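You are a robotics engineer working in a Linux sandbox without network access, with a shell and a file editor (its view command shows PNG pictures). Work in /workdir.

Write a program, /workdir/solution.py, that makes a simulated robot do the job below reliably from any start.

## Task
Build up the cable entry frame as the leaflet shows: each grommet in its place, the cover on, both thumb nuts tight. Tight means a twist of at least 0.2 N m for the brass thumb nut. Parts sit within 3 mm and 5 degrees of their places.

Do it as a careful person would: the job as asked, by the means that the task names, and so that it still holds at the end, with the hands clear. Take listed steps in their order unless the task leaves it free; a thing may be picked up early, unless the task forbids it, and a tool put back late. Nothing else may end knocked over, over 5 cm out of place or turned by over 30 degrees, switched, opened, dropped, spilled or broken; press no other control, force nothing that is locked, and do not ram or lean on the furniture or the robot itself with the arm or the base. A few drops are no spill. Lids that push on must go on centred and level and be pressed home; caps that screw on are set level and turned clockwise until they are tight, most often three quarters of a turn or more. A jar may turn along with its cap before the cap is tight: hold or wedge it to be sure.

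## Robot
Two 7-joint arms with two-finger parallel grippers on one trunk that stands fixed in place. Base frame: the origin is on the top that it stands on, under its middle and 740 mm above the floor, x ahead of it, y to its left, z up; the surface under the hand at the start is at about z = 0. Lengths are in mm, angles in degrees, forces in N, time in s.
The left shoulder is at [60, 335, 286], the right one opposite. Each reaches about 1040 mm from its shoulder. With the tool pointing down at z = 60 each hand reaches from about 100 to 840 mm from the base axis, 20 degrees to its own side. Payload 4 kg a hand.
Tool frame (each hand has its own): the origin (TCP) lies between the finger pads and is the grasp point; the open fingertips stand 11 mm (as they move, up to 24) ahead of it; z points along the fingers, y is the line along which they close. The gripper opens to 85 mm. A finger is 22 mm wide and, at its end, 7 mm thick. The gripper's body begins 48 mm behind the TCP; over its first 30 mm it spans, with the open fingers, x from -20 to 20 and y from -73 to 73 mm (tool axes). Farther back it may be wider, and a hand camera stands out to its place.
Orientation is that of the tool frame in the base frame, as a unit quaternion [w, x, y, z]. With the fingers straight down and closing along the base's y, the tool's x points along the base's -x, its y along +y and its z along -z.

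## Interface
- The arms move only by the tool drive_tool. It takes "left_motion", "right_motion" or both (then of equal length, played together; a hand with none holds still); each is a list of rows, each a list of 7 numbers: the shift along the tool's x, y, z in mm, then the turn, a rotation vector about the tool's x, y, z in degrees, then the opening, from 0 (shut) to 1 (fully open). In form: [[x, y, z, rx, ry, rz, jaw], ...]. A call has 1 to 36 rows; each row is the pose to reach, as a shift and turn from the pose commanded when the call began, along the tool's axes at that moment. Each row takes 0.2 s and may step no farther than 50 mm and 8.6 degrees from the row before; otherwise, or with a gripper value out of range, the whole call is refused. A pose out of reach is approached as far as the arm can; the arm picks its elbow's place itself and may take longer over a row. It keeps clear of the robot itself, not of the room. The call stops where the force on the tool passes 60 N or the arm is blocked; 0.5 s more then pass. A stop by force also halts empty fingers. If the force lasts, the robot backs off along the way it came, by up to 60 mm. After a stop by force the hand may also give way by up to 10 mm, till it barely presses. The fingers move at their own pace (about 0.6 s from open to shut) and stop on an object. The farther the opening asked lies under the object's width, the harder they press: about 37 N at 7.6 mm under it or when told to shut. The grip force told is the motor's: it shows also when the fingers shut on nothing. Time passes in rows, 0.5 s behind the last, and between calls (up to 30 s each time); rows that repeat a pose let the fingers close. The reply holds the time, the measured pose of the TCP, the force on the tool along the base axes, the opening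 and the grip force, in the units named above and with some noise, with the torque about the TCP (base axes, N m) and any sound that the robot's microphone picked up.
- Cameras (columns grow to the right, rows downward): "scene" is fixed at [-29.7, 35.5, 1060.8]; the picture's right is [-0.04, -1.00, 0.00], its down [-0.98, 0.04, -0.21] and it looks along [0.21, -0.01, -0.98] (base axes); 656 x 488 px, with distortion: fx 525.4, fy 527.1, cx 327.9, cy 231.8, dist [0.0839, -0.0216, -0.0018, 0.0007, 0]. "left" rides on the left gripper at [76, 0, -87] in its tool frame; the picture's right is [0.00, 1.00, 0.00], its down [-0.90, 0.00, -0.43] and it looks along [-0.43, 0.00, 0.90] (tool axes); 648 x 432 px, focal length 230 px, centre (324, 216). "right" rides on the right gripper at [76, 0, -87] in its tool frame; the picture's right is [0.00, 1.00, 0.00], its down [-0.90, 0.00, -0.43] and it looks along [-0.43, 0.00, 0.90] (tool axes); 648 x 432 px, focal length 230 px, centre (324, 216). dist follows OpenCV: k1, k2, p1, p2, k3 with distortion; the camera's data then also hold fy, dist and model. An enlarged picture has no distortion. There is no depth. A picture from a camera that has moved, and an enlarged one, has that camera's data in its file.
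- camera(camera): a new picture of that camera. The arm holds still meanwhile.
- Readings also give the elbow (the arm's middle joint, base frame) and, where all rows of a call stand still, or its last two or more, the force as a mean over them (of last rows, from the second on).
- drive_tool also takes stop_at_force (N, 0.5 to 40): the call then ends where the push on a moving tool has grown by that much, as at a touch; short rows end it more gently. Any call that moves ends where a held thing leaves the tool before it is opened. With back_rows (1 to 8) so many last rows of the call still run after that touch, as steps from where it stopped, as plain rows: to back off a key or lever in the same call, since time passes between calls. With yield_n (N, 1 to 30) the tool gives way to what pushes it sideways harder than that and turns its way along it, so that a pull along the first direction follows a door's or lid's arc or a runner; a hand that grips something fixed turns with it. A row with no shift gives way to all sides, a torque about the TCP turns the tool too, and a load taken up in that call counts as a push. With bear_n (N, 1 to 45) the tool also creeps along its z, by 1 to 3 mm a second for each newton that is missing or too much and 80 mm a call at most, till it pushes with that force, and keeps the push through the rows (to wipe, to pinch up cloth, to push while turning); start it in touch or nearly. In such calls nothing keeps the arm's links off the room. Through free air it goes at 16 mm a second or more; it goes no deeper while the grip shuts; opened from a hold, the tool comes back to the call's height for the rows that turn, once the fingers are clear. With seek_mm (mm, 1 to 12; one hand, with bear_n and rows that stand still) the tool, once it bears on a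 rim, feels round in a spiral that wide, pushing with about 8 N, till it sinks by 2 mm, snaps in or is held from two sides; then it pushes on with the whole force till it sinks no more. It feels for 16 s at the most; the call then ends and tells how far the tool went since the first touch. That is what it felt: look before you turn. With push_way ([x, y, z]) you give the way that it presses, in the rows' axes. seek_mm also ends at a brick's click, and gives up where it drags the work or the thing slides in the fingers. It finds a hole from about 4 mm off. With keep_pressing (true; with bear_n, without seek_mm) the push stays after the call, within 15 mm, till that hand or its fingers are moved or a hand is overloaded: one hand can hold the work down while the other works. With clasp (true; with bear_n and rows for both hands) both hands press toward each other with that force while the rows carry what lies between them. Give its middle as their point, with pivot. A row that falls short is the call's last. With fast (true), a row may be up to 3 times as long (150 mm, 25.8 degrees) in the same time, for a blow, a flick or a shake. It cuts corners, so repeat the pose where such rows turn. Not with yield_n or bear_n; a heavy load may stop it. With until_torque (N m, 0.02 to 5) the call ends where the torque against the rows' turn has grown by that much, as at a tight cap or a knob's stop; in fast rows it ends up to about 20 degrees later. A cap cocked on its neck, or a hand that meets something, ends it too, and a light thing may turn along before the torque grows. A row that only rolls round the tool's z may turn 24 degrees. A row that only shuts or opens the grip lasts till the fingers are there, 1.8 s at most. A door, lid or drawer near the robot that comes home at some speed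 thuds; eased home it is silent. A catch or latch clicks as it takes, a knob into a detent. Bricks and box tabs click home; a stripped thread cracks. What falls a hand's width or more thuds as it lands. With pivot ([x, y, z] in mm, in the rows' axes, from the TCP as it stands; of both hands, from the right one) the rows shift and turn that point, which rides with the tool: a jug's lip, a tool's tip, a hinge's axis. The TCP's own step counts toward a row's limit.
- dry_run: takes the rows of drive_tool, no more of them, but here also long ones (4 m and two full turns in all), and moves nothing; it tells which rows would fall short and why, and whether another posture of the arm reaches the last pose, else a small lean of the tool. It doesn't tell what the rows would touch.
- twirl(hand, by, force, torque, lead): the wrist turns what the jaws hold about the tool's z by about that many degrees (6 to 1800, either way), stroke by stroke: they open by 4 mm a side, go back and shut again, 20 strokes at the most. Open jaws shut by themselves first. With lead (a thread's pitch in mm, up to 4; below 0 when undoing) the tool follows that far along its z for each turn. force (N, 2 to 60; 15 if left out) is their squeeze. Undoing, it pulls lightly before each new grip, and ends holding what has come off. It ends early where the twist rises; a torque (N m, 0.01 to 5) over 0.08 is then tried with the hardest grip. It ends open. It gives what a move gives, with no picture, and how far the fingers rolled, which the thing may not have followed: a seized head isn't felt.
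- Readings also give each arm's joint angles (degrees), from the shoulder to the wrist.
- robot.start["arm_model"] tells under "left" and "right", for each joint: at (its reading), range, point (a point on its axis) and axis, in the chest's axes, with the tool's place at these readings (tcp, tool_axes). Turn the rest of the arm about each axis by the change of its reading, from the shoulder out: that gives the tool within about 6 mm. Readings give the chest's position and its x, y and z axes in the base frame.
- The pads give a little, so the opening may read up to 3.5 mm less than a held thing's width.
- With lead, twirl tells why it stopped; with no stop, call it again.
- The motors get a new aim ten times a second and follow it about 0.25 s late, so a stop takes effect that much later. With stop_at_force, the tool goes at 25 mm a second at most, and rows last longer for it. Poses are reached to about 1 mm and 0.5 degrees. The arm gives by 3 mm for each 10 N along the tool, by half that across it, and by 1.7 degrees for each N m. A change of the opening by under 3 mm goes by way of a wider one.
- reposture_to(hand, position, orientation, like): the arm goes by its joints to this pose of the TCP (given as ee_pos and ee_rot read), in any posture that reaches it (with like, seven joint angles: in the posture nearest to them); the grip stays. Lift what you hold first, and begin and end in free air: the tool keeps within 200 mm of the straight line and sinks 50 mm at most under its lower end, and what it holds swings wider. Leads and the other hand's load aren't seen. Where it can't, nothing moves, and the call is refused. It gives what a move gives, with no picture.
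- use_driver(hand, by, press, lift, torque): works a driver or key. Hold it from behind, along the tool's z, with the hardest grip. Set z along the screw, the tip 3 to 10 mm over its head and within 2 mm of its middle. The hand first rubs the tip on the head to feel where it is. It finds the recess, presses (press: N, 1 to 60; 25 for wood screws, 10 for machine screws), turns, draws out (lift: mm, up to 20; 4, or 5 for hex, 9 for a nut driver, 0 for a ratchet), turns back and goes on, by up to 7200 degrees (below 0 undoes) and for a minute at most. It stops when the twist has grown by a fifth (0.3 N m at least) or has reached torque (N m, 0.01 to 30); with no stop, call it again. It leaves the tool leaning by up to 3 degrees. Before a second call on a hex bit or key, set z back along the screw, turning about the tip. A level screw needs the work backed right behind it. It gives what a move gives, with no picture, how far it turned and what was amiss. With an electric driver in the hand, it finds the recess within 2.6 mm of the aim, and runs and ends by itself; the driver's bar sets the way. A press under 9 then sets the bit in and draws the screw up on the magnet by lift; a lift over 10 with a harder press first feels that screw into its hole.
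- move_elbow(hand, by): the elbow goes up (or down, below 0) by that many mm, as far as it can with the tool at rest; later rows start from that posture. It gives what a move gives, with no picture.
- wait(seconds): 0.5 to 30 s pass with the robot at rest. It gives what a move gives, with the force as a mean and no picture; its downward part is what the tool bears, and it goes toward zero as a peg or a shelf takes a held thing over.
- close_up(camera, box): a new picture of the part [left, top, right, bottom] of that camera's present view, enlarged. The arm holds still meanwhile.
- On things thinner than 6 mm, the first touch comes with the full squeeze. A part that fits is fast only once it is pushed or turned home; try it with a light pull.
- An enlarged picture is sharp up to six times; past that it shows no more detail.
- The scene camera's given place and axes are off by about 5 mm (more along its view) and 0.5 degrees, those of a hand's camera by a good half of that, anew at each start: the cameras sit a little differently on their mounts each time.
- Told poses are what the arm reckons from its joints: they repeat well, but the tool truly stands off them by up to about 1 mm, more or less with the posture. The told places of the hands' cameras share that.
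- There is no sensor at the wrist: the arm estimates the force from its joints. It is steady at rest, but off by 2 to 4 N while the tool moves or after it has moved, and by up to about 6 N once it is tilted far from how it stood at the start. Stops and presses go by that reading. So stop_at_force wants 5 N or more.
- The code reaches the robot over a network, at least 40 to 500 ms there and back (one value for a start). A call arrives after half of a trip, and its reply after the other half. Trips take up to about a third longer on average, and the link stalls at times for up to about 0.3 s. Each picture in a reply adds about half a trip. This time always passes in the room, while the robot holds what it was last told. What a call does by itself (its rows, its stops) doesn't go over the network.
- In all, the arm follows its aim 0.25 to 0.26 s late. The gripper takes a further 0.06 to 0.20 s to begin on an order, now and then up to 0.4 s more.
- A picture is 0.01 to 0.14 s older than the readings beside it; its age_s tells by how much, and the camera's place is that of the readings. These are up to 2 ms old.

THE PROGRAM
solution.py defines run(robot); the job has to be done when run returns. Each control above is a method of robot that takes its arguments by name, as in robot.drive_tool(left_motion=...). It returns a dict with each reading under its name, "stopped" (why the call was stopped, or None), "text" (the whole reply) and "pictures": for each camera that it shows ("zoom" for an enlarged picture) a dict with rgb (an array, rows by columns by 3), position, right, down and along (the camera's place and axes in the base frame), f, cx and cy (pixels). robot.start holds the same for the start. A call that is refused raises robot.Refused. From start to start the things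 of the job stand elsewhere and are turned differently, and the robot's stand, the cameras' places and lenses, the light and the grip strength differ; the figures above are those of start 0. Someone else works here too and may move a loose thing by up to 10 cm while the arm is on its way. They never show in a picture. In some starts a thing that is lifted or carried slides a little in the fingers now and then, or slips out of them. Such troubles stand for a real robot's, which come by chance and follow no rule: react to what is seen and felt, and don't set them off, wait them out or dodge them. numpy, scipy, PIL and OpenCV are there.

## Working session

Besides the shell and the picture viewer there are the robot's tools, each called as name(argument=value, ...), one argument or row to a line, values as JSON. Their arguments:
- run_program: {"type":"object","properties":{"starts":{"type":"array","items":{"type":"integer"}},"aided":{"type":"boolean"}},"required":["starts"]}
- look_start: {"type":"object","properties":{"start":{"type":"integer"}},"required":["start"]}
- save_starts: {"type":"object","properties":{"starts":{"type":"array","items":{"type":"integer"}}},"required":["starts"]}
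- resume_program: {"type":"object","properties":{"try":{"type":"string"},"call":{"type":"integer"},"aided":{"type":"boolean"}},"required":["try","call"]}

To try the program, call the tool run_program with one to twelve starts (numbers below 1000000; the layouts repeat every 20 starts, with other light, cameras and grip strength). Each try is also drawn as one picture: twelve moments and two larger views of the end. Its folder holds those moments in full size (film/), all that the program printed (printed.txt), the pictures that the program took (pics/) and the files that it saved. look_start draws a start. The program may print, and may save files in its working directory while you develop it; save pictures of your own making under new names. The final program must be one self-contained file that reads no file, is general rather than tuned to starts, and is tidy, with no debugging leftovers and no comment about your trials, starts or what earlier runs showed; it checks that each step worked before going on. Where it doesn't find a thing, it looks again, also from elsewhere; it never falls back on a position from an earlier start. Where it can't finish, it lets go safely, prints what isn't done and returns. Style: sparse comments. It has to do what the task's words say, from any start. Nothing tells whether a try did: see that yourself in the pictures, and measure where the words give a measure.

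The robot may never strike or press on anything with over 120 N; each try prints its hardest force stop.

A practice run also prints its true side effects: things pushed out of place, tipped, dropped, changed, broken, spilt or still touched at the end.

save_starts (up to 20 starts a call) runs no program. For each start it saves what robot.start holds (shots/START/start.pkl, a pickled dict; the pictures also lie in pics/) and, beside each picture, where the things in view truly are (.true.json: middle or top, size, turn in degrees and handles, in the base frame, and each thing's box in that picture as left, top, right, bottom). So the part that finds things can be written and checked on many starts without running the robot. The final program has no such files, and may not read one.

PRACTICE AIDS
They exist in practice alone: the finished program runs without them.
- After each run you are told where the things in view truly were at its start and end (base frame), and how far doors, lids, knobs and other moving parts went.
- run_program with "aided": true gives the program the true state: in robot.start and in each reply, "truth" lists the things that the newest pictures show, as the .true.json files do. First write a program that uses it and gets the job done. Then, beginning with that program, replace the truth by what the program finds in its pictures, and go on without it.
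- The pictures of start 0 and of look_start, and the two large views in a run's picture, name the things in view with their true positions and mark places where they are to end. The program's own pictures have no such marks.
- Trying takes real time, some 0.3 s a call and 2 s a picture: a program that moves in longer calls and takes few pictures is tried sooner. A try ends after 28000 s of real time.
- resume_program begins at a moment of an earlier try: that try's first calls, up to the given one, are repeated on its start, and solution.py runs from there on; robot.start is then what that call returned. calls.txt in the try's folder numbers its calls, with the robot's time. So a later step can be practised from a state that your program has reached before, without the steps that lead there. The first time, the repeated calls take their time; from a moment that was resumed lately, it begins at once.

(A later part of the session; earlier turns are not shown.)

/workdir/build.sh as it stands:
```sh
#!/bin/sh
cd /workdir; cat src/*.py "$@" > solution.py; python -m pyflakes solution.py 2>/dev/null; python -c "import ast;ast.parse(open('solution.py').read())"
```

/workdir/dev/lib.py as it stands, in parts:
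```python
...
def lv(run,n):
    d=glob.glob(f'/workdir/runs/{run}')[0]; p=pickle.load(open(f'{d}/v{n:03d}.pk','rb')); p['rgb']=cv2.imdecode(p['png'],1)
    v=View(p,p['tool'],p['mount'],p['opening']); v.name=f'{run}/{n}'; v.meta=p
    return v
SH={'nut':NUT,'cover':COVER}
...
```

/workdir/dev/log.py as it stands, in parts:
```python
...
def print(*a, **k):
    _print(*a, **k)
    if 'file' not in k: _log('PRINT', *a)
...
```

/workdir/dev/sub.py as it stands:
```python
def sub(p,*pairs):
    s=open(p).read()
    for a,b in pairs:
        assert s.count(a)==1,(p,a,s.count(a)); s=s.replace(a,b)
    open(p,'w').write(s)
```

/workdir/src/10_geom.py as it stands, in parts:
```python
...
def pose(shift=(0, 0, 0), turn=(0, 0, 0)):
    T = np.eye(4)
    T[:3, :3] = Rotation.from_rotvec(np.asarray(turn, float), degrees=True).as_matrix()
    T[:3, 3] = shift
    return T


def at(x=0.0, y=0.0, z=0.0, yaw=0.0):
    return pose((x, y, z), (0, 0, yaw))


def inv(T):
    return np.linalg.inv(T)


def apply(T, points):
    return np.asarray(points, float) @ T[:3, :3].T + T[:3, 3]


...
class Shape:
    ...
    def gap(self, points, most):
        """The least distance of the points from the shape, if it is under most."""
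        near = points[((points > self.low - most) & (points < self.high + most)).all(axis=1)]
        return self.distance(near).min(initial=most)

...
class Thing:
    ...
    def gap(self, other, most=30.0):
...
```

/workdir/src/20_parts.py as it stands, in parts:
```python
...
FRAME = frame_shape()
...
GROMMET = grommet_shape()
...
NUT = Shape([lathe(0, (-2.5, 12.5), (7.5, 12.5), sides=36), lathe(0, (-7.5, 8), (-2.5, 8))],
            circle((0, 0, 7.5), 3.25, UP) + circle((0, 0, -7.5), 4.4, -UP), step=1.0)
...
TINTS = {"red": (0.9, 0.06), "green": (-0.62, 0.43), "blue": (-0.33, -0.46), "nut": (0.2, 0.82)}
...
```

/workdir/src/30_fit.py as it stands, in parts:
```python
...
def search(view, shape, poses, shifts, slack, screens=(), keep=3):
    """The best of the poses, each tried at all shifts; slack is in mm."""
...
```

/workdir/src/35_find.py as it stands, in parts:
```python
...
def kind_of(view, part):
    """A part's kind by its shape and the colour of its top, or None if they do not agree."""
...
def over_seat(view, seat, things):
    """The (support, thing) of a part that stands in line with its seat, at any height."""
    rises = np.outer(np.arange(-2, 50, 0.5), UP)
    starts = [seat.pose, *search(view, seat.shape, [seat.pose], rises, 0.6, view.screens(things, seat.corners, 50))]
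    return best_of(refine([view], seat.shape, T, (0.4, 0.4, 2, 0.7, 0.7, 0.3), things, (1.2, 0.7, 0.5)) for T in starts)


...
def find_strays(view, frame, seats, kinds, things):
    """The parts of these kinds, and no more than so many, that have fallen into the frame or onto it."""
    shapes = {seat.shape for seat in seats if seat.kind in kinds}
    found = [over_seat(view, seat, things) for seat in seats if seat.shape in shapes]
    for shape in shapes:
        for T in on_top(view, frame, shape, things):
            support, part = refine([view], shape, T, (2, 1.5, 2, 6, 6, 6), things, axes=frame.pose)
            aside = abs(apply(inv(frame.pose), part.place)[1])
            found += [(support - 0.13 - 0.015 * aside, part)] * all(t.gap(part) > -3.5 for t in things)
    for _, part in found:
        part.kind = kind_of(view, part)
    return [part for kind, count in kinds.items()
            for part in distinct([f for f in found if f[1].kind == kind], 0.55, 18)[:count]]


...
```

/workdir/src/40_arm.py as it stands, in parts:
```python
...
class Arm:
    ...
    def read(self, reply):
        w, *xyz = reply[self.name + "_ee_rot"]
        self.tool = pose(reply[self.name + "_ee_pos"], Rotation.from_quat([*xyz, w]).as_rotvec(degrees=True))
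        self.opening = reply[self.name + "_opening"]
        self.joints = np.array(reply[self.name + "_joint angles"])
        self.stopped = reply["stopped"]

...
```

```bash
cd /workdir; cat > tmp/ed.py <<'E'
exec(open('dev/sub.py').read())
sub('src/35_find.py',
('''    found = [over_seat(view, seat, things) for seat in seats if seat.shape in shapes]
    for shape in shapes:
''','''    found = [over_seat(view, seat, things) for seat in seats if seat.shape in shapes]
    for _, part in found:
        part.kind = kind_of(view, part)
    for shape in shapes:
'''),
('''            aside = abs(apply(inv(frame.pose), part.place)[1])
            found += [(support - 0.13 - 0.015 * aside, part)] * all(t.gap(part) > -3.5 for t in things)
    for _, part in found:
        part.kind = kind_of(view, part)
''','''            if all(t.gap(part) > -3.5 for t in things):
                part.kind, aside = kind_of(view, part), abs(apply(inv(frame.pose), part.place)[1])
                found.append((support - 0.13 * (part.kind not in TINTS) - 0.015 * aside, part))
'''))
E
python tmp/ed.py; ./build.sh dev/log.py; cat > tmp/h3.py <<'E'
exec(open('tmp/e1.py').read().split("if __name__")[0])
# false strays: all coloured kinds asked for in every search view
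for d in sorted(sum([glob.glob('runs/'+p) for p in sys.argv[1:]],[])):
    run=d.split('/')[-1]; L=open(d+'/log.txt').read().split('> search_frame')[1:]
    for blk in L[:3]:
        m=re.search(r' look (\d+)',blk)
        if not m: continue
        v=lv(run,int(m[1])); me=v.meta
        if any(k=='cover' for k,_ in me['fitted']): kinds=Counter(nut=1)
        elif len(me['fitted'])<10: kinds=Counter(red=1,green=1,blue=1,nut=0)
        else: continue
        F=Thing(FRAME,lv(run,int(m[1])+1).meta['frame']); things=[F]+[Thing(SH.get(k,GROMMET),F.pose@T) for k,T in me['fitted']]
        seats=[Thing(NUT,F.pose@at(75,0,99),'nut')] if kinds['nut'] else [Thing(GROMMET,F.pose@at(0,0,66.5),'red')]
        print(run,m[1],[(p.kind,apply(inv(F.pose),p.place).round().tolist()) for p in find_strays(v,F,seats,+kinds,things)],'| logged:',re.search(r'find_strays (.{0,50})',blk)[1],flush=True)
E
export OMP_NUM_THREADS=1 OPENBLAS_NUM_THREADS=1; (timeout 500 python tmp/h3.py '021_start6*' 021_start70 > tmp/o1.txt 2>&1 &) ; timeout 500 python tmp/h3.py '021_start7[1-4]' '020_start6[235]' > tmp/o2.txt 2>&1; sleep 5; cat tmp/o1.txt tmp/o2.txt
```

```text
021_start67 41 [] | logged: (){'blue': 1}
021_start67 90 [] | logged: (){'nut': 1}
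021_start68 38 [] | logged: (){'grey': 1, 'black': 1}
021_start68 92 [] | logged: (){'nut': 1}
021_start69 23 [] | logged: (){'black': 1}
021_start69 54 [] | logged: (){'blue': 1}
021_start69 82 [] | logged: (){'grey': 1}
021_start70 23 [] | logged: (){'blue': 1}
021_start70 57 [] | logged: (){'green': 1}
020_start63 35 [] | logged: (){'grey': 1}
020_start63 90 [('nut', [75.0, 0.0, 105.0])] | logged: (<nut [310.5 -84.3 105. ] yaw-89.8 z[-0.03, -0.02,
020_start63 103 [('nut', [-75.0, 1.0, 105.0])] | logged: (<nut [310.4  65.4 104.8] yaw-90.0 z[0.0, -0.0, 1.
020_start65 78 [('nut', [-49.0, -0.0, 97.0])] | logged: (<nut [308.5  -9.8  97.1] yaw45.6 z[-0.02, 0.0, 1.
020_start65 102 [('nut', [-83.0, 4.0, 98.0])] | logged: (<nut [312.   19.   98.3] yaw45.5 z[0.01, 0.0, 1.0
020_start65 112 [('nut', [-75.0, 0.0, 104.0])] | logged: (<nut [309.7  15.3 105.2] yaw-89.8 z[0.0, -0.01, 1
021_start71 46 [] | logged: (){'grey': 1}
021_start72 59 [] | logged: (){'red': 1}
021_start72 89 [] | logged: (){'nut': 1}
021_start73 23 [] | logged: (){'red': 1}
021_start73 36 [] | logged: (){'red': 1}
021_start74 23 [('red', [53.0, -5.0, 71.0])] | logged: (){'red': 1}
021_start74 40 [('red', [53.0, -5.0, 71.0])] | logged: (){'red': 1}
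021_start74 62 [('red', [49.0, -4.0, 53.0])] | logged: (<red [ 260.  -162.7   43.9] yaw-90.0 z[0.0, 0.0, 
```

run_program(
  starts=[75,76,77,78,79,80,81,82,83,84,85,86],
)

```text
start 75: the program ran to its end; ended at 898 s after 463 calls; force stops 0; side effects: none; picture: runs/022_start75/film.png
truly, at the start (base frame, mm): grey grommet middle [222.0, -363.0, 12.0], turned 59.0 degrees; blue grommet middle [194.0, 417.0, 12.0], turned -64.0 degrees; black grommet middle [395.0, 149.0, 12.0], turned -46.0 degrees; grey grommet middle [319.0, 213.0, 16.0], turned -91.0 degrees; red grommet middle [366.0, -173.0, 16.0], turned 90.0 degrees; green grommet middle [78.0, 203.0, 12.0], turned -127.0 degrees; red grommet middle [213.0, 79.0, 12.0], turned -175.0 degrees; grey grommet middle [206.0, 171.0, 12.0], turned -173.0 degrees; blue grommet middle [179.0, -33.0, 12.0], turned 136.0 degrees; black grommet middle [174.0, -90.0, 12.0], turned -127.0 degrees; frame cover middle [420.0, 278.0, 7.0], turned -83.0 degrees; brass thumb nut middle [419.0, 63.0, 8.0], turned 126.0 degrees; brass thumb nut middle [417.0, -9.0, 8.0], turned 141.0 degrees; leaflet middle [591.0, -84.0, 133.0], turned -86.0 degrees; white parts tray middle [310.0, -195.0, 6.0], turned -90.0 degrees; white parts tray middle [310.0, 275.0, 6.0], turned -90.0 degrees
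truly, at the end (base frame, mm): grey grommet middle [310.0, 40.0, 67.0], turned 90.0 degrees; blue grommet middle [310.0, 14.0, 67.0], turned -90.0 degrees; black grommet middle [310.0, -12.0, 67.0], turned -90.0 degrees; grey grommet middle [310.0, 14.0, 44.0], turned -90.0 degrees; red grommet middle [310.0, 66.0, 67.0], turned 90.0 degrees; green grommet middle [310.0, 92.0, 67.0], turned 90.0 degrees; red grommet middle [310.0, -12.0, 44.0], turned 90.0 degrees; grey grommet middle [310.0, 92.0, 44.0], turned -90.0 degrees; blue grommet middle [310.0, 66.0, 44.0], turned 90.0 degrees; black grommet middle [310.0, 40.0, 44.0], turned -90.0 degrees; frame cover middle [310.0, 40.0, 85.0], turned -90.0 degrees; brass thumb nut middle [310.0, 115.0, 99.0], turned -94.0 degrees; brass thumb nut middle [310.0, -35.0, 99.0], turned 134.0 degrees; white parts tray middle [310.0, 275.0, 6.0], turned -90.0 degrees; notebook middle [605.0, 460.0, 7.0], turned 6.0 degrees
The leaflet shows, from the mark on: bottom row grey blue black grey red - top row green red grey blue black
Done: all grommets are in place, the cover is on and both nuts are tight.
t 898 cpu 85 looks 58 mem 305

start 76: the program ran to its end; ended at 911 s after 468 calls; force stops 0; side effects: none; picture: runs/022_start76/film.png
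truly, at the start (base frame, mm): grey grommet middle [379.0, -20.0, 12.0], turned -114.0 degrees; blue grommet middle [246.0, 281.0, 16.0], turned 147.0 degrees; black grommet middle [273.0, 6.0, 12.0], turned 88.0 degrees; grey grommet middle [225.0, 375.0, 12.0], turned 94.0 degrees; red grommet middle [203.0, -395.0, 12.0], turned 0.0 degrees; green grommet middle [330.0, 276.0, 12.0], turned -81.0 degrees; red grommet middle [97.0, 112.0, 12.0], turned -5.0 degrees; grey grommet middle [191.0, 285.0, 16.0], turned 67.0 degrees; blue grommet middle [329.0, -36.0, 12.0], turned 176.0 degrees; black grommet middle [115.0, 31.0, 12.0], turned 155.0 degrees; frame cover middle [378.0, 150.0, 7.0], turned -89.0 degrees; brass thumb nut middle [360.0, -209.0, 8.0], turned 23.0 degrees; brass thumb nut middle [325.0, -83.0, 8.0], turned -24.0 degrees; leaflet middle [517.0, -47.0, 133.0], turned -93.0 degrees; notebook middle [505.0, 410.0, 7.0], turned 6.0 degrees; white parts tray middle [210.0, 225.0, 6.0], turned -90.0 degrees
truly, at the end (base frame, mm): grey grommet middle [210.0, 42.0, 44.0], turned -90.0 degrees; blue grommet middle [210.0, -36.0, 67.0], turned -90.0 degrees; black grommet middle [210.0, -10.0, 44.0], turned 90.0 degrees; grey grommet middle [210.0, -10.0, 67.0], turned 90.0 degrees; red grommet middle [210.0, 16.0, 67.0], turned 90.0 degrees; green grommet middle [210.0, 42.0, 67.0], turned -90.0 degrees; red grommet middle [210.0, -62.0, 44.0], turned 90.0 degrees; grey grommet middle [210.0, -36.0, 44.0], turned 90.0 degrees; blue grommet middle [210.0, 16.0, 44.0], turned -90.0 degrees; black grommet middle [210.0, -62.0, 67.0], turned 90.0 degrees; frame cover middle [209.0, -10.0, 85.0], turned -90.0 degrees; brass thumb nut middle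 [210.0, -85.0, 99.0], turned 71.0 degrees; brass thumb nut middle [210.0, 65.0, 99.0], turned 62.0 degrees; notebook middle [505.0, 410.0, 7.0], turned 6.0 degrees; white parts tray middle [210.0, -245.0, 6.0], turned -90.0 degrees
The leaflet shows, from the mark on: bottom row grey blue black grey red - top row green red grey blue black
Done: all grommets are in place, the cover is on and both nuts are tight.
t 910 cpu 99 looks 63 mem 305

start 77: the program ran to its end; ended at 986 s after 459 calls; force stops 0; side effects: none; picture: runs/022_start77/film.png
truly, at the start (base frame, mm): grey grommet middle [394.0, -43.0, 12.0], turned 135.0 degrees; blue grommet middle [193.0, -112.0, 12.0], turned 85.0 degrees; black grommet middle [357.0, 201.0, 16.0], turned 14.0 degrees; grey grommet middle [415.0, 44.0, 12.0], turned 57.0 degrees; red grommet middle [357.0, -511.0, 12.0], turned -143.0 degrees; green grommet middle [82.0, 103.0, 12.0], turned -142.0 degrees; red grommet middle [379.0, -162.0, 12.0], turned -121.0 degrees; grey grommet middle [174.0, 122.0, 12.0], turned -78.0 degrees; blue grommet middle [377.0, -237.0, 12.0], turned 94.0 degrees; black grommet middle [71.0, -166.0, 12.0], turned -146.0 degrees; frame cover middle [562.0, 84.0, 7.0], turned -178.0 degrees; brass thumb nut middle [261.0, -288.0, 12.0], turned 35.0 degrees; white parts tray middle [310.0, -345.0, 6.0], turned -90.0 degrees; leaflet middle [566.0, -248.0, 133.0], turned -98.0 degrees
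truly, at the end (base frame, mm): grey grommet middle [310.0, -58.0, 44.0], turned 90.0 degrees; blue grommet middle [310.0, -136.0, 67.0], turned 90.0 degrees; black grommet middle [310.0, -162.0, 67.0], turned 90.0 degrees; grey grommet middle [310.0, -136.0, 44.0], turned 90.0 degrees; red grommet middle [310.0, -84.0, 67.0], turned -90.0 degrees; green grommet middle [310.0, -58.0, 67.0], turned -90.0 degrees; red grommet middle [310.0, -162.0, 44.0], turned -90.0 degrees; grey grommet middle [310.0, -110.0, 67.0], turned -90.0 degrees; blue grommet middle [310.0, -84.0, 44.0], turned -90.0 degrees; black grommet middle [310.0, -110.0, 44.0], turned -90.0 degrees; frame cover middle [310.0, -110.0, 85.0], turned 90.0 degrees; brass thumb nut middle [310.0, -185.0, 99.0], turned -110.0 degrees; brass thumb nut middle [310.0, -35.0, 99.0], turned -168.0 degrees; white parts tray middle [310.0, -345.0, 6.0], turned -90.0 degrees; leaflet middle [566.0, -248.0, 133.0], turned -98.0 degrees
The leaflet shows, from the mark on: bottom row grey blue black grey red - top row green red grey blue black
Looking again: the red grommet is not where it was seen
Done: all grommets are in place, the cover is on and both nuts are tight.
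t 986 cpu 142 looks 65 mem 328

start 78: the program ran to its end; ended at 1058 s after 524 calls; force stops 0; side effects: none; picture: runs/022_start78/film.png
truly, at the start (base frame, mm): grey grommet middle [218.0, -129.0, 12.0], turned 6.0 degrees; blue grommet middle [387.0, -76.0, 12.0], turned -46.0 degrees; black grommet middle [383.0, -140.0, 12.0], turned 62.0 degrees; grey grommet middle [88.0, 82.0, 12.0], turned -171.0 degrees; red grommet middle [305.0, -420.0, 12.0], turned 46.0 degrees; green grommet middle [212.0, 263.0, 12.0], turned -20.0 degrees; red grommet middle [577.0, 107.0, 12.0], turned 67.0 degrees; grey grommet middle [303.0, 246.0, 16.0], turned -4.0 degrees; blue grommet middle [158.0, -185.0, 12.0], turned 105.0 degrees; black grommet middle [261.0, -332.0, 12.0], turned 90.0 degrees; frame cover middle [493.0, 181.0, 7.0], turned -17.0 degrees; brass thumb nut middle [226.0, -41.0, 8.0], turned 143.0 degrees; brass thumb nut middle [341.0, -291.0, 12.0], turned -45.0 degrees; leaflet middle [549.0, -165.0, 133.0], turned -87.0 degrees; white parts tray middle [339.0, -280.0, 6.0], turned -82.0 degrees; white parts tray middle [297.0, 194.0, 6.0], turned -91.0 degrees
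truly, at the end (base frame, mm): grey grommet middle [310.0, -8.0, 44.0], turned 90.0 degrees; blue grommet middle [310.0, -34.0, 44.0], turned -90.0 degrees; black grommet middle [310.0, -60.0, 44.0], turned 90.0 degrees; grey grommet middle [310.0, -60.0, 67.0], turned -90.0 degrees; red grommet middle [310.0, -34.0, 67.0], turned 90.0 degrees; green grommet middle [310.0, -8.0, 67.0], turned -90.0 degrees; red grommet middle [310.0, -112.0, 44.0], turned -90.0 degrees; grey grommet middle [310.0, -86.0, 44.0], turned 90.0 degrees; blue grommet middle [310.0, -86.0, 67.0], turned 90.0 degrees; black grommet middle [310.0, -112.0, 67.0], turned 90.0 degrees; frame cover middle [310.0, -61.0, 85.0], turned -90.0 degrees; brass thumb nut middle [310.0, 15.0, 99.0], turned -127.0 degrees; brass thumb nut middle [310.0, -135.0, 99.0], turned -180.0 degrees; white parts tray middle [340.0, -287.0, 6.0], turned -82.0 degrees
The leaflet shows, from the mark on: bottom row grey blue black grey red - top row green red grey blue black
Looking again: the right hand stopped: stopped in row 9 (right hand): the held thing left the tool; the commanded pose is now the measured one
Looking again: the nut is not seen in its seat
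Done: all grommets are in place, the cover is on and both nuts are tight.
t 1058 cpu 149 looks 82 mem 339

start 79: the program ran to its end; ended at 830 s after 479 calls; force stops 0; side effects: none; picture: runs/022_start79/film.png
truly, at the start (base frame, mm): grey grommet middle [166.0, -358.0, 12.0], turned -95.0 degrees; blue grommet middle [429.0, 232.0, 12.0], turned 25.0 degrees; black grommet middle [259.0, 219.0, 16.0], turned -15.0 degrees; grey grommet middle [442.0, 177.0, 12.0], turned -155.0 degrees; red grommet middle [233.0, 16.0, 12.0], turned -56.0 degrees; green grommet middle [85.0, 200.0, 12.0], turned 179.0 degrees; red grommet middle [207.0, -133.0, 12.0], turned -153.0 degrees; grey grommet middle [406.0, 97.0, 12.0], turned -37.0 degrees; blue grommet middle [411.0, -224.0, 12.0], turned 16.0 degrees; black grommet middle [294.0, -435.0, 12.0], turned -135.0 degrees; frame cover middle [413.0, -72.0, 7.0], turned 79.0 degrees; brass thumb nut middle [140.0, -248.0, 8.0], turned 1.0 degrees; brass thumb nut middle [287.0, -406.0, 8.0], turned -91.0 degrees; leaflet middle [568.0, -134.0, 133.0], turned -94.0 degrees; white parts tray middle [310.0, -294.0, 6.0], turned -90.0 degrees; white parts tray middle [310.0, 175.0, 6.0], turned -90.0 degrees
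truly, at the end (base frame, mm): grey grommet middle [310.0, -60.0, 67.0], turned -90.0 degrees; blue grommet middle [310.0, -86.0, 67.0], turned -90.0 degrees; black grommet middle [310.0, -60.0, 44.0], turned -90.0 degrees; grey grommet middle [310.0, -8.0, 44.0], turned -90.0 degrees; red grommet middle [310.0, -34.0, 67.0], turned -90.0 degrees; green grommet middle [310.0, -8.0, 67.0], turned -90.0 degrees; red grommet middle [310.0, -112.0, 44.0], turned -90.0 degrees; grey grommet middle [310.0, -86.0, 44.0], turned -90.0 degrees; blue grommet middle [310.0, -34.0, 44.0], turned 90.0 degrees; black grommet middle [310.0, -112.0, 67.0], turned -90.0 degrees; frame cover middle [310.0, -60.0, 85.0], turned 90.0 degrees; brass thumb nut middle [310.0, -135.0, 99.0], turned 29.0 degrees; brass thumb nut middle [310.0, 15.0, 99.0], turned -19.0 degrees; white parts tray middle [310.0, -294.0, 6.0], turned -90.0 degrees
The leaflet shows, from the mark on: bottom row grey blue black grey red - top row green red grey blue black
Done: all grommets are in place, the cover is on and both nuts are tight.
t 830 cpu 109 looks 65 mem 306

start 80: the program ran to its end; ended at 964 s after 467 calls; force stops 0; side effects: none; picture: runs/022_start80/film.png
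truly, at the start (base frame, mm): grey grommet middle [416.0, -6.0, 12.0], turned -115.0 degrees; blue grommet middle [438.0, 371.0, 12.0], turned -111.0 degrees; black grommet middle [400.0, 114.0, 12.0], turned -34.0 degrees; grey grommet middle [159.0, 37.0, 12.0], turned 43.0 degrees; red grommet middle [230.0, 71.0, 12.0], turned 86.0 degrees; green grommet middle [205.0, 213.0, 12.0], turned -19.0 degrees; red grommet middle [167.0, 98.0, 12.0], turned 165.0 degrees; grey grommet middle [386.0, 454.0, 12.0], turned 87.0 degrees; blue grommet middle [218.0, 124.0, 12.0], turned 89.0 degrees; black grommet middle [141.0, -108.0, 12.0], turned 157.0 degrees; frame cover middle [570.0, 321.0, 7.0], turned 163.0 degrees; brass thumb nut middle [403.0, 47.0, 8.0], turned 91.0 degrees; brass thumb nut middle [261.0, -142.0, 12.0], turned -108.0 degrees; white parts tray middle [318.0, -189.0, 6.0], turned -90.0 degrees; leaflet middle [556.0, 36.0, 133.0], turned -89.0 degrees; white parts tray middle [310.0, 325.0, 6.0], turned -90.0 degrees
truly, at the end (base frame, mm): grey grommet middle [310.0, 142.0, 44.0], turned -90.0 degrees; blue grommet middle [310.0, 64.0, 67.0], turned 90.0 degrees; black grommet middle [310.0, 90.0, 44.0], turned -90.0 degrees; grey grommet middle [310.0, 64.0, 44.0], turned 90.0 degrees; red grommet middle [310.0, 38.0, 44.0], turned 90.0 degrees; green grommet middle [310.0, 142.0, 67.0], turned -90.0 degrees; red grommet middle [310.0, 116.0, 67.0], turned 90.0 degrees; grey grommet middle [310.0, 90.0, 67.0], turned 90.0 degrees; blue grommet middle [311.0, 116.0, 44.0], turned 90.0 degrees; black grommet middle [310.0, 38.0, 67.0], turned 90.0 degrees; frame cover middle [310.0, 90.0, 85.0], turned -90.0 degrees; brass thumb nut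 middle [310.0, 165.0, 99.0], turned -165.0 degrees; brass thumb nut middle [310.0, 15.0, 99.0], turned -30.0 degrees; white parts tray middle [310.0, 325.0, 6.0], turned -90.0 degrees; clear cover middle [340.0, -840.0, 23.0], turned -90.0 degrees; notebook middle [605.0, 510.0, 7.0], turned 6.0 degrees
The leaflet shows, from the mark on: bottom row grey blue black grey red - top row green red grey blue black
Looking again: the red grommet is not where it was seen
Done: all grommets are in place, the cover is on and both nuts are tight.
t 964 cpu 128 looks 65 mem 313

start 81: the program ran to its end; ended at 974 s after 434 calls; force stops 0; side effects: none; picture: runs/022_start81/film.png
truly, at the start (base frame, mm): grey grommet middle [406.0, -194.0, 12.0], turned 138.0 degrees; blue grommet middle [146.0, 15.0, 12.0], turned -73.0 degrees; black grommet middle [158.0, 94.0, 12.0], turned 115.0 degrees; grey grommet middle [197.0, 235.0, 12.0], turned -134.0 degrees; red grommet middle [404.0, -257.0, 12.0], turned 112.0 degrees; green grommet middle [332.0, 129.0, 16.0], turned 129.0 degrees; red grommet middle [212.0, 41.0, 12.0], turned -156.0 degrees; grey grommet middle [463.0, 249.0, 12.0], turned 40.0 degrees; blue grommet middle [218.0, -132.0, 12.0], turned 28.0 degrees; black grommet middle [160.0, -175.0, 12.0], turned -152.0 degrees; frame cover middle [544.0, 65.0, 7.0], turned 139.0 degrees; brass thumb nut middle [388.0, -107.0, 8.0], turned -173.0 degrees; brass thumb nut middle [170.0, -280.0, 8.0], turned -52.0 degrees; leaflet middle [572.0, -275.0, 133.0], turned -86.0 degrees; white parts tray middle [310.0, -345.0, 6.0], turned -90.0 degrees; white parts tray middle [325.0, 144.0, 6.0], turned -92.0 degrees
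truly, at the end (base frame, mm): grey grommet middle [310.0, -58.0, 44.0], turned -90.0 degrees; blue grommet middle [310.0, -136.0, 67.0], turned -90.0 degrees; black grommet middle [310.0, -162.0, 67.0], turned 90.0 degrees; grey grommet middle [310.0, -110.0, 67.0], turned -90.0 degrees; red grommet middle [310.0, -84.0, 67.0], turned 90.0 degrees; green grommet middle [310.0, -58.0, 67.0], turned 90.0 degrees; red grommet middle [310.0, -162.0, 44.0], turned -90.0 degrees; grey grommet middle [310.0, -136.0, 44.0], turned -90.0 degrees; blue grommet middle [310.0, -84.0, 44.0], turned 90.0 degrees; black grommet middle [310.0, -110.0, 44.0], turned -90.0 degrees; frame cover middle [310.0, -110.0, 85.0], turned 90.0 degrees; brass thumb nut middle [310.0, -35.0, 99.0], turned -44.0 degrees; brass thumb nut middle [310.0, -185.0, 99.0], turned -10.0 degrees; white parts tray middle [310.0, -345.0, 6.0], turned -90.0 degrees; leaflet middle [572.0, -275.0, 133.0], turned -86.0 degrees
The leaflet shows, from the mark on: bottom row grey blue black grey red - top row green red grey blue black
Looking again: the grey grommet is not where it was seen
Done: all grommets are in place, the cover is on and both nuts are tight.
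t 974 cpu 125 looks 64 mem 333

start 82: the program ran to its end; ended at 1040 s after 496 calls; force stops 0; side effects: none; picture: runs/022_start82/film.png
truly, at the start (base frame, mm): grey grommet middle [147.0, 50.0, 12.0], turned -45.0 degrees; blue grommet middle [499.0, 257.0, 12.0], turned 90.0 degrees; black grommet middle [529.0, 356.0, 12.0], turned -37.0 degrees; grey grommet middle [437.0, 451.0, 12.0], turned 125.0 degrees; red grommet middle [247.0, -277.0, 12.0], turned -48.0 degrees; green grommet middle [119.0, 227.0, 12.0], turned -170.0 degrees; red grommet middle [190.0, 206.0, 12.0], turned -106.0 degrees; grey grommet middle [427.0, 266.0, 12.0], turned 2.0 degrees; blue grommet middle [230.0, 97.0, 12.0], turned 99.0 degrees; black grommet middle [228.0, -10.0, 12.0], turned -121.0 degrees; frame cover middle [414.0, 130.0, 7.0], turned -99.0 degrees; brass thumb nut middle [158.0, -35.0, 8.0], turned 157.0 degrees; brass thumb nut middle [189.0, -94.0, 8.0], turned 177.0 degrees; leaflet middle [583.0, -14.0, 133.0], turned -87.0 degrees; white parts tray middle [310.0, -145.0, 6.0], turned -90.0 degrees; white parts tray middle [310.0, 325.0, 6.0], turned -90.0 degrees
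truly, at the end (base frame, mm): grey grommet middle [310.0, 142.0, 44.0], turned -90.0 degrees; blue grommet middle [310.0, 64.0, 67.0], turned 90.0 degrees; black grommet middle [310.0, 38.0, 67.0], turned -90.0 degrees; grey grommet middle [310.0, 90.0, 67.0], turned 90.0 degrees; red grommet middle [310.0, 116.0, 67.0], turned -90.0 degrees; green grommet middle [310.0, 142.0, 67.0], turned -90.0 degrees; red grommet middle [310.0, 38.0, 44.0], turned -90.0 degrees; grey grommet middle [310.0, 64.0, 44.0], turned -90.0 degrees; blue grommet middle [310.0, 116.0, 44.0], turned 90.0 degrees; black grommet middle [310.0, 90.0, 44.0], turned -90.0 degrees; frame cover middle [310.0, 90.0, 85.0], turned -90.0 degrees; brass thumb nut middle [310.0, 165.0, 99.0], turned -127.0 degrees; brass thumb nut middle [310.0, 15.0, 99.0], turned -179.0 degrees; white parts tray middle [310.0, 325.0, 6.0], turned -90.0 degrees; notebook middle [605.0, 510.0, 7.0], turned 6.0 degrees; clear cover middle [340.0, -840.0, 23.0], turned -90.0 degrees
The leaflet shows, from the mark on: bottom row grey blue black grey red - top row green red grey blue black
Done: all grommets are in place, the cover is on and both nuts are tight.
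t 1040 cpu 83 looks 56 mem 306

start 83: the program ran to its end; ended at 3816 s after 1728 calls; force stops 0; side effects: none; picture: runs/022_start83/film.png
truly, at the start (base frame, mm): grey grommet middle [208.0, -126.0, 12.0], turned 4.0 degrees; blue grommet middle [173.0, -49.0, 12.0], turned -125.0 degrees; black grommet middle [437.0, -19.0, 12.0], turned 69.0 degrees; grey grommet middle [229.0, 335.0, 16.0], turned -150.0 degrees; red grommet middle [421.0, 103.0, 12.0], turned 15.0 degrees; green grommet middle [248.0, 270.0, 16.0], turned -128.0 degrees; red grommet middle [340.0, 137.0, 12.0], turned -161.0 degrees; grey grommet middle [184.0, 115.0, 12.0], turned 111.0 degrees; blue grommet middle [238.0, -40.0, 12.0], turned -3.0 degrees; black grommet middle [418.0, 36.0, 12.0], turned 95.0 degrees; frame cover middle [430.0, 342.0, 7.0], turned -97.0 degrees; brass thumb nut middle [425.0, -209.0, 8.0], turned -150.0 degrees; brass thumb nut middle [357.0, -415.0, 8.0], turned -81.0 degrees; leaflet middle [572.0, -69.0, 133.0], turned -92.0 degrees; white parts tray middle [310.0, -245.0, 6.0], turned -90.0 degrees; white parts tray middle [280.0, 273.0, 6.0], turned -89.0 degrees
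truly, at the end (base frame, mm): grey grommet middle [310.0, 42.0, 44.0], turned 90.0 degrees; blue grommet middle [310.0, -36.0, 67.0], turned -90.0 degrees; black grommet middle [310.0, -62.0, 67.0], turned 90.0 degrees; grey grommet middle [310.0, -10.0, 67.0], turned -90.0 degrees; red grommet middle [310.0, -62.0, 44.0], turned -90.0 degrees; green grommet middle [310.0, 42.0, 67.0], turned -90.0 degrees; red grommet middle [310.0, 16.0, 67.0], turned -90.0 degrees; grey grommet middle [310.0, -36.0, 44.0], turned 90.0 degrees; blue grommet middle [310.0, 16.0, 44.0], turned -90.0 degrees; black grommet middle [310.0, -10.0, 44.0], turned 90.0 degrees; frame cover middle [310.0, -10.0, 85.0], turned 90.0 degrees; brass thumb nut middle [310.0, 65.0, 99.0], turned -66.0 degrees; brass thumb nut middle [310.0, -85.0, 99.0], turned 136.0 degrees; white parts tray middle [280.0, 273.0, 6.0], turned -89.0 degrees; white parts tray middle [310.0, -245.0, 6.0], turned -90.0 degrees
The leaflet shows, from the mark on: bottom row grey blue black grey red - top row green red grey blue black
Looking again: the right hand stopped: stopped in row 12 (right hand): the held thing left the tool; the commanded pose is now the measured one
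Looking again: the left hand stopped: stopped in row 13 (left hand): the held thing left the tool; the commanded pose is now the measured one
Looking again: the cover is no longer held
Looking again: the right hand stopped: stopped in row 1 (right hand): the held thing left the tool; the commanded pose is now the measured one
Done: all grommets are in place, the cover is on and both nuts are tight.
t 3816 cpu 1272 looks 406 mem 343

start 84: the program ran to its end; ended at 959 s after 498 calls; force stops 0; side effects: none; picture: runs/022_start84/film.png
truly, at the start (base frame, mm): grey grommet middle [152.0, 86.0, 12.0], turned 71.0 degrees; blue grommet middle [157.0, 448.0, 12.0], turned -1.0 degrees; black grommet middle [444.0, 451.0, 12.0], turned -67.0 degrees; grey grommet middle [207.0, 395.0, 12.0], turned 36.0 degrees; red grommet middle [226.0, 59.0, 12.0], turned -127.0 degrees; green grommet middle [232.0, 193.0, 12.0], turned -168.0 degrees; red grommet middle [184.0, -32.0, 12.0], turned -14.0 degrees; grey grommet middle [412.0, 67.0, 12.0], turned -64.0 degrees; blue grommet middle [430.0, -195.0, 12.0], turned -173.0 degrees; black grommet middle [138.0, -261.0, 12.0], turned 169.0 degrees; frame cover middle [491.0, 368.0, 7.0], turned 179.0 degrees; brass thumb nut middle [309.0, -182.0, 12.0], turned -9.0 degrees; brass thumb nut middle [415.0, -84.0, 8.0], turned -142.0 degrees; leaflet middle [564.0, 100.0, 133.0], turned -86.0 degrees; white parts tray middle [310.0, 325.0, 6.0], turned -90.0 degrees; white parts tray middle [310.0, -145.0, 6.0], turned -90.0 degrees
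truly, at the end (base frame, mm): grey grommet middle [310.0, 64.0, 44.0], turned 90.0 degrees; blue grommet middle [310.0, 64.0, 67.0], turned -90.0 degrees; black grommet middle [310.0, 90.0, 44.0], turned -90.0 degrees; grey grommet middle [310.0, 90.0, 67.0], turned 90.0 degrees; red grommet middle [310.0, 38.0, 44.0], turned -90.0 degrees; green grommet middle [310.0, 142.0, 67.0], turned -90.0 degrees; red grommet middle [310.0, 116.0, 67.0], turned -90.0 degrees; grey grommet middle [310.0, 142.0, 44.0], turned -90.0 degrees; blue grommet middle [310.0, 116.0, 44.0], turned -90.0 degrees; black grommet middle [310.0, 38.0, 67.0], turned -90.0 degrees; frame cover middle [310.0, 90.0, 85.0], turned 90.0 degrees; brass thumb nut middle [310.0, 15.0, 99.0], turned 9.0 degrees; brass thumb nut middle [310.0, 165.0, 99.0], turned -76.0 degrees; white parts tray middle [310.0, 325.0, 6.0], turned -90.0 degrees; notebook middle [605.0, 510.0, 7.0], turned 6.0 degrees; clear cover middle [340.0, -840.0, 23.0], turned -90.0 degrees
The leaflet shows, from the mark on: bottom row grey blue black grey red - top row green red grey blue black
Looking again: the grey grommet is not where it was seen
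Done: all grommets are in place, the cover is on and both nuts are tight.
t 959 cpu 139 looks 71 mem 324

start 85: the program ran to its end; ended at 835 s after 470 calls; force stops 0; side effects: none; picture: runs/022_start85/film.png
truly, at the start (base frame, mm): grey grommet middle [191.0, -7.0, 12.0], turned -88.0 degrees; blue grommet middle [396.0, -32.0, 12.0], turned 61.0 degrees; black grommet middle [234.0, -15.0, 12.0], turned 39.0 degrees; grey grommet middle [388.0, 36.0, 12.0], turned -126.0 degrees; red grommet middle [381.0, -424.0, 12.0], turned -90.0 degrees; green grommet middle [297.0, 231.0, 16.0], turned 103.0 degrees; red grommet middle [123.0, 201.0, 12.0], turned 25.0 degrees; grey grommet middle [486.0, 184.0, 12.0], turned -45.0 degrees; blue grommet middle [381.0, -144.0, 12.0], turned -47.0 degrees; black grommet middle [176.0, -297.0, 12.0], turned 107.0 degrees; frame cover middle [435.0, 209.0, 7.0], turned -96.0 degrees; brass thumb nut middle [430.0, -144.0, 8.0], turned -54.0 degrees; brass thumb nut middle [225.0, -321.0, 10.0], turned -109.0 degrees; white parts tray middle [305.0, -290.0, 6.0], turned -89.0 degrees; leaflet middle [604.0, -85.0, 133.0], turned -85.0 degrees; white parts tray middle [310.0, 175.0, 6.0], turned -90.0 degrees
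truly, at the end (base frame, mm): grey grommet middle [310.0, -60.0, 67.0], turned -90.0 degrees; blue grommet middle [310.0, -86.0, 67.0], turned 90.0 degrees; black grommet middle [310.0, -60.0, 44.0], turned 90.0 degrees; grey grommet middle [310.0, -8.0, 44.0], turned -90.0 degrees; red grommet middle [310.0, -34.0, 67.0], turned -90.0 degrees; green grommet middle [310.0, -8.0, 67.0], turned 90.0 degrees; red grommet middle [310.0, -112.0, 44.0], turned 90.0 degrees; grey grommet middle [310.0, -86.0, 44.0], turned -90.0 degrees; blue grommet middle [310.0, -34.0, 44.0], turned -90.0 degrees; black grommet middle [310.0, -112.0, 67.0], turned 90.0 degrees; frame cover middle [310.0, -61.0, 85.0], turned -90.0 degrees; brass thumb nut middle [310.0, 15.0, 99.0], turned 76.0 degrees; brass thumb nut middle [310.0, -135.0, 99.0], turned -63.0 degrees; white parts tray middle [306.0, -290.0, 6.0], turned -89.0 degrees
The leaflet shows, from the mark on: bottom row grey blue black grey red - top row green red grey blue black
Looking again: the left hand stopped: stopped in row 8 (left hand): the held thing left the tool; the commanded pose is now the measured one
Done: all grommets are in place, the cover is on and both nuts are tight.
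t 835 cpu 129 looks 69 mem 319

start 86: the program ran to its end; ended at 868 s after 485 calls; force stops 0; side effects: none; picture: runs/022_start86/film.png
truly, at the start (base frame, mm): grey grommet middle [390.0, -52.0, 12.0], turned -35.0 degrees; blue grommet middle [113.0, 165.0, 12.0], turned 23.0 degrees; black grommet middle [184.0, 44.0, 12.0], turned 106.0 degrees; grey grommet middle [375.0, 115.0, 12.0], turned -145.0 degrees; red grommet middle [147.0, -168.0, 16.0], turned 82.0 degrees; green grommet middle [171.0, 171.0, 12.0], turned 38.0 degrees; red grommet middle [355.0, 50.0, 12.0], turned 17.0 degrees; grey grommet middle [222.0, 234.0, 16.0], turned 41.0 degrees; blue grommet middle [232.0, -358.0, 12.0], turned 26.0 degrees; black grommet middle [312.0, -7.0, 12.0], turned 79.0 degrees; frame cover middle [367.0, 299.0, 7.0], turned -91.0 degrees; brass thumb nut middle [393.0, -189.0, 8.0], turned -118.0 degrees; brass thumb nut middle [325.0, -77.0, 8.0], turned -72.0 degrees; leaflet middle [546.0, -60.0, 133.0], turned -83.0 degrees; notebook middle [555.0, 460.0, 7.0], turned 6.0 degrees; white parts tray middle [260.0, 275.0, 6.0], turned -90.0 degrees
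truly, at the end (base frame, mm): grey grommet middle [260.0, 92.0, 44.0], turned -90.0 degrees; blue grommet middle [260.0, 66.0, 44.0], turned 90.0 degrees; black grommet middle [260.0, 40.0, 44.0], turned 90.0 degrees; grey grommet middle [260.0, 14.0, 44.0], turned -89.0 degrees; red grommet middle [260.0, 66.0, 67.0], turned 90.0 degrees; green grommet middle [260.0, 92.0, 67.0], turned 90.0 degrees; red grommet middle [260.0, -12.0, 44.0], turned 90.0 degrees; grey grommet middle [260.0, 40.0, 67.0], turned 90.0 degrees; blue grommet middle [260.0, 14.0, 67.0], turned 90.0 degrees; black grommet middle [260.0, -12.0, 67.0], turned 90.0 degrees; frame cover middle [261.0, 41.0, 85.0], turned -90.0 degrees; brass thumb nut middle [260.0, 115.0, 99.0], turned -31.0 degrees; brass thumb nut middle [260.0, -35.0, 99.0], turned -56.0 degrees; white parts tray middle [260.0, 275.0, 6.0], turned -90.0 degrees; notebook middle [555.0, 460.0, 7.0], turned 6.0 degrees
The leaflet shows, from the mark on: bottom row grey blue black grey red - top row green red grey blue black
Looking again: the left hand stopped: stopped in row 8 (left hand): the held thing left the tool; the commanded pose is now the measured one
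Looking again: the nut is not where it was seen
Done: all grommets are in place, the cover is on and both nuts are tight.
t 868 cpu 192 looks 78 mem 330
```

```bash
cd /workdir; grep -n "PRINT" runs/022_start83/log.txt | cut -c1-110; W=170 tmp/L 022_start83 400 4000 | grep "> take\|put_down\|= insert\|drag_out\|> survey" | awk '{printf "%s %s %s | ", $1,$4,($4=="take"?$6" "$NF" "$(NF-1):"")} END{print ""}' | cut -c1-2500
```

```text
61:  79.9    54 PRINT The leaflet shows, from the mark on: bottom row grey blue black grey red - top row green
221: 220.2    64 PRINT Looking again: the right hand stopped: stopped in row 12 (right hand): the held thing l
505: 489.2   120 PRINT Looking again: the left hand stopped: stopped in row 13 (left hand): the held thing lef
2134:3036.7  1209 PRINT Looking again: the cover is no longer held
2339:3403.2  1244 PRINT Looking again: the right hand stopped: stopped in row 1 (right hand): the held thing l
2520:3806.3  1272 PRINT Done: all grommets are in place, the cover is on and both nuts are tight.
406.0 take right s1.00>) 1.0] | 425.2 insert  | 440.1 take right s1.00>) 1.0] | 458.5 insert  | 476.9 take left s1.00>) 1.0] | 492.2 survey  | 566.6 take left s1.00>) 0.01] | 575.7 put_down  | 589.4 survey  | 645.6 take left s1.00>) -0.0] | 654.4 put_down  | 667.6 survey  | 725.9 take left s1.00>) 0.01] | 735.4 put_down  | 747.6 survey  | 806.7 take left s1.00>) 0.01] | 815.8 put_down  | 828.4 survey  | 886.9 take left s1.00>) 0.03] | 896.1 put_down  | 908.6 survey  | 967.3 take left s1.00>) 0.01] | 976.5 put_down  | 990.4 survey  | 1048.3 take right s1.00>) -0.0] | 1057.5 put_down  | 1074.8 survey  | 1128.9 take left s1.00>) 0.0] | 1138.4 put_down  | 1154.9 survey  | 1217.4 take left s1.00>) -0.0] | 1226.9 put_down  | 1245.4 survey  | 1299.4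 take right s1.00>) -0.0] | 1308.9 put_down  | 1326.5 survey  | 1381.0 take left s1.00>) 0.0] | 1390.3 put_down  | 1405.1 survey  | 1466.6 take left s1.00>) -0.0] | 1475.8 put_down  | 1488.1 survey  | 1545.3 take right s1.00>) -0.0] | 1554.4 put_down  | 1568.1 survey  | 1622.3 take left s1.00>) 0.0] | 1631.3 put_down  | 1647.2 survey  | 1705.6 take right s1.00>) 0.0] | 1714.8 put_down  | 1729.0 survey  | 1783.4 take left s1.00>) 0.0] | 1792.7 put_down  | 1809.4 survey  | 1863.2 take right s1.00>) -0.0] | 1871.7 put_down  | 1887.2 survey  | 1934.1 take left s1.00>) 0.0] | 1943.3 put_down  | 1959.8 survey  | 2017.7 take right s1.00>) -0.01] | 2026.8 put_down  | 2040.9 survey  | 2094.7 take left s1.00>) 0.01] | 2103.6 put_down  | 2119.8 survey  | 2177.8 take right s1.00>) 0.0] | 2187.0 put_down  | 2202.3 survey  | 2257.0 take left s1.00>) 0.0] | 2266.0 put_down  | 2282.2 survey  | 2339.1 take right s1.00>) -0.0] | 2363.9 put_down  | 2379.1 survey  | 2433.1 take left s1.00>) 0.01] | 2442.2 put_down  | 2458.4 survey  | 2509.9 take right s1.00>) 0.0] | 2518.5 put_down  | 2533.7 survey  | 2579.7 take left s1.00>) 0.0] | 2588.3 put_down  | 2604.2 survey  | 2655.6 take right s1.00>) 0.0] | 2664.1 put_down  | 2679.3 survey  | 2727.0 take left s1.00>) 0.0] | 2735.9 put_down  | 2751.6 survey  | 2805.1 take right s1.00>) 0.01] | 2814.0 put_down  | 2828.4 survey  | 2880.7 take left s1.00>) 0.01] | 2889.6 put_down  | 2905.8 survey  | 2954.9 take right s1.00>) 0.0] | 2963.8 put_down  | 2979.4 survey  | 3027.8 take left s1.00>) 0.0] | 3036.7 put_down  | 3040.4 survey  | 3099.3 take right s1.00>) 1.0] | 3122.7 insert  | 3130.3 take right s1.00>) 1.0] | 3158.1 insert  | 3393.4 take right s1.00>) 1.0] | 3406.3 survey  | 3473.3 take right 
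```

```bash
cd /workdir; t=$(grep "not seen in its seat" runs/022_start78/log.txt | head -1 | awk '{print int($1)}'); W=200 tmp/L 022_start78 $((t-6)) $((t+120)) a | grep -v "recognise\|= follow\| look " | head -24; grep -B8 -A1 "not seen in its seat" runs/022_start78/log.txt | grep "look\|frame" | cut -c1-150
```

```text
 920.3 116 = resists True the twist at the wrist rose to the torque asked for
 920.3 116 = tighten None
 920.3 116 > release (45.00)
 922.9 116 = over_seat 0.29 h 0.10 <nut [ 310.6 -136. 99.9] yaw-90.1 z[0.0, 0.0, 1.0] s1.00>
 922.9 116 PRINT Looking again: the nut is not seen in its seat
 922.9 116 > clear_hand ()
 922.9 116 > release (65.00)
 926.5 116 > survey ()
 934.7 117 > park (right)
 943.4 145 = survey < [310.9 -61.1 0.8] yaw-90.1 z[0.0, 0.0, 1.0] s1.00>
 943.4 145 > search_frame ()
 976.3 145 = over_seat 0.91 h -0.35 <nut [ 309.6 -136.1 99.8] yaw-90.1 z[0.0, 0.0, 1.0] s1.00>
 976.3 148 = find_strays (<nut [ 309.8 -136. 99.4] yaw-90.1 z[-0.0, -0.0, 1.0] s1.00>){'nut': 1}
 976.3 148 = choose (<nut [ 309.8 -136. 99.4] yaw-90.1 z[-0.0, -0.0, 1.0] s1.00>, <nut [75. 0. 99.] yaw0.0 z[0.0, 0.0, 1.0] s1.00>)
 976.3 148 > reach_for_nut (<nut [ 309.8 -136. 99.4] yaw-90.1 z[-0.0, -0.0, 1.0] s1.00>, <nut [75. 0. 99.] yaw0.0 z[0.0, 0.0, 1.0] s1.00>)
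 992.2 148 > tighten (<nut [75. 0. 99.] yaw0.0 z[0.0, 0.0, 1.0] s1.00>)
1012.4 148 = resists True the twist at the wrist rose to the torque asked for
1032.5 148 = resists True the twist at the wrist rose to the torque asked for
1032.5 148 = tighten None
1032.5 148 > release (45.00)
1035.2 149 = over_seat 0.97 h -0.00 <nut [ 309.5 -135.7 99.7] yaw-90.2 z[0.0, 0.0, 1.0] s1.00>
1035.2 149 > clear_hand ()
1035.2 149 > release (65.00)
1038.8 149 > park (left)
 922.9   116   look 69 right f993
 922.9   116   = measure_frame < [310.9 -61.1   0.8] yaw-90.1 z[0.0, 0.0, 1.0] s1.00>
```

```bash
cd /workdir; W=215 tmp/L 022_start83 560 660 a | grep -v "recognise\|over_seat" | grep -v "q\[.*\] *$" | head -30;  W=230 tmp/L 022_start83 566 590 a | grep follow;
```

```text
 566.6 158 look 65 left f350
 566.6 159 = look_again <cover [398. 308.5 11. ] yaw61.5 z[0.01, 1.0, 0.01] s1.00>
 566.6 159 = plan (12.51, <grasp left [[397.8 308.5 30.4] h-118.5 [0.4 0.3]] w13 j27 direct=False>)
 566.6 159 > take (<grasp left [[397.8 308.5 30.4] h-118.5 [0.4 0.3]] w13 j27 direct=False>, <cover [398. 308.5 11. ] yaw61.5 z[0.01, 1.0, 0.01] s1.00>)
 575.7 159 > put_down ()
 575.7 159 look 66 left f276
 575.7 160 = in_hand 0.95
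 575.7 160 = measure_load [ 0.6 0.1 19.7] lean [ 0.2 57.3]
 583.4 160 > release ()
 586.3 160 > clear_hand ()
 586.3 160 > release (65.00)
 589.4 160 > survey ()
 596.6 160 look 67 left f502
 596.6 160 look 68 left f502
 600.9 160 look 69 left f502
 600.9 160 look 70 left f502
 600.9 160 > park (left)
 605.9 160 look 71 right f502
 605.9 160 look 72 right f502
 609.9 160 look 73 right f496
 609.9 160 look 74 right f502
 609.9 185 = survey < [309.7 -10.7 0. ] yaw-89.9 z[-0.0, 0.0, 1.0] s1.00>
 609.9 185 = plan (14.00, <grasp left [[476.8 209.9 30.3] h-177.9 [-1.6 -0.1]] w13 j27 direct=False>)
 609.9 185 = choose (<cover [476.8 210.5 11. ] yaw2.2 z[-0.0, 1.0, -0.03] s0.78>, <cover [ 0. 0. 85.] yaw0.0 z[0.0, 0.0, 1.0] s1.00>)
 609.9 186 = plan (14.00, <grasp left [[476.8 209.9 30.3] h-177.9 [-1.6 -0.1]] w13 j27 direct=False>)
 609.9 186 > park (right)
 645.6 186 look 75 left f355
 645.6 187 = look_again <cover [468.1 208.7 10.4] yaw2.2 z[-0.01, 1.0, -0.0] s1.00>
 645.6 187 = plan (12.47, <grasp left [[468.2 208.7 29.8] h-177.8 [-0.2 -0.5]] w13 j27 direct=False>)
 645.6 187 > take (<grasp left [[468.2 208.7 29.8] h-177.8 [-0.2 -0.5]] w13 j27 direct=False>, <cover [468.1 208.7 10.4] yaw2.2 z[-0.01, 1.0, -0.0] s1.00>)
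 566.6 158 = follow left 29 [[397.1 308.6 76.7] h-118.6 [-1.2 0.3]] err[-0.4 -1. 0.1] F[-1.2, -1.1, 0.1] Tz-0.05 o26.7 g0.0 q[6, 27, 2, 124, 0, 30, -65] 
 570.1 159 = follow left 2 [[397.8 308.7 65.5] h-118.6 [0.3 0.2]] err[-0. 0.2 0.1] F[0.3, -0.7, 0.2] Tz0.16 o26.7 g0.0 q[4, 28, 1, 126, -1, 26, -64] 
 572.5 159 = follow left 2 [[397.6 308.1 30.7] h-118.6 [0.3 0.2]] err[-0.2 -0.4 0.3] F[0.4, -0.3, 1.2] Tz0.24 o26.7 g0.1 q[4, 33, 1, 127, -2, 19, -63] 
 574.1 159 = follow left 2 [[397.3 308.1 30.6] h-118.6 [0.3 0.2]] err[-0.4 -0.2 0.1] F[0.9, -0.2, 0.1] Tz0.21 o12.7 g17.9 q[4, 33, 1, 127, -2, 19, -63] 
 575.7 159 = follow left 4 [[397.6 308.7 76.1] h-118.6 [0.3 0.2]] err[0. 0.5 0.6] F[-0.3, -0.3, -1.4] Tz-0.19 o12.7 g17.8 q[4, 26, 0, 125, 0, 28, -65] 
 581.3 160 = follow left 18 [[466.6 235.3 57.7] h-178.4 [47.9 0.5]] err[-0.3 0.7 -0.3] F[0.8, 0.8, -0.8] Tz-0.27 o12.7 g18.3 q[-55, 69, -59, 111, 13, 33, 2] 
 583.4 160 = follow left 2 [[467. 234.2 29.8] h-178.4 [47.9 0.5]] err[ 0.1 -0.4 -0.2] F[0.4, 0.4, -0.1] Tz-0.36 o12.7 g17.7 q[-54, 72, -56, 110, 15, 30, 4] 
 584.9 160 = follow left 2 [[467. 234.3 29.9] h-178.4 [47.9 0.5]] err[ 0.1 -0.2 -0. ] F[0.5, 0.5, -0.4] Tz-0.4 o21.9 g0.1 q[-54, 72, -57, 110, 15, 30, 4] 
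 586.3 160 = follow left 3 [[466.6 245.4 70.3] h-178.4 [47.8 0.5]] err[ 0. -0.1 0.3] F[0.1, 0.3, -0.6] Tz-0.22 o21.9 g0.0 q[-56, 68, -60, 110, 12, 35, 3] 
 587.8 160 = follow left 2 [[466.7 245.3 70.1] h-178.4 [47.9 0.5]] err[ 0.1 -0.2 -0. ] F[-0.1, 0.3, -0.4] Tz-0.19 o31.3 g0.1 q[-56, 68, -60, 110, 12, 35, 3] 
 589.4 160 = follow left 4 [[466.4 256.7 130.6] h-178.5 [47.8 0.6]] err[0.2 0.2 0.4] F[-1.5, 1.5, -0.8] Tz-0.08 o31.3 g0.0 q[-60, 61, -65, 109, 8, 42, 2] 
```

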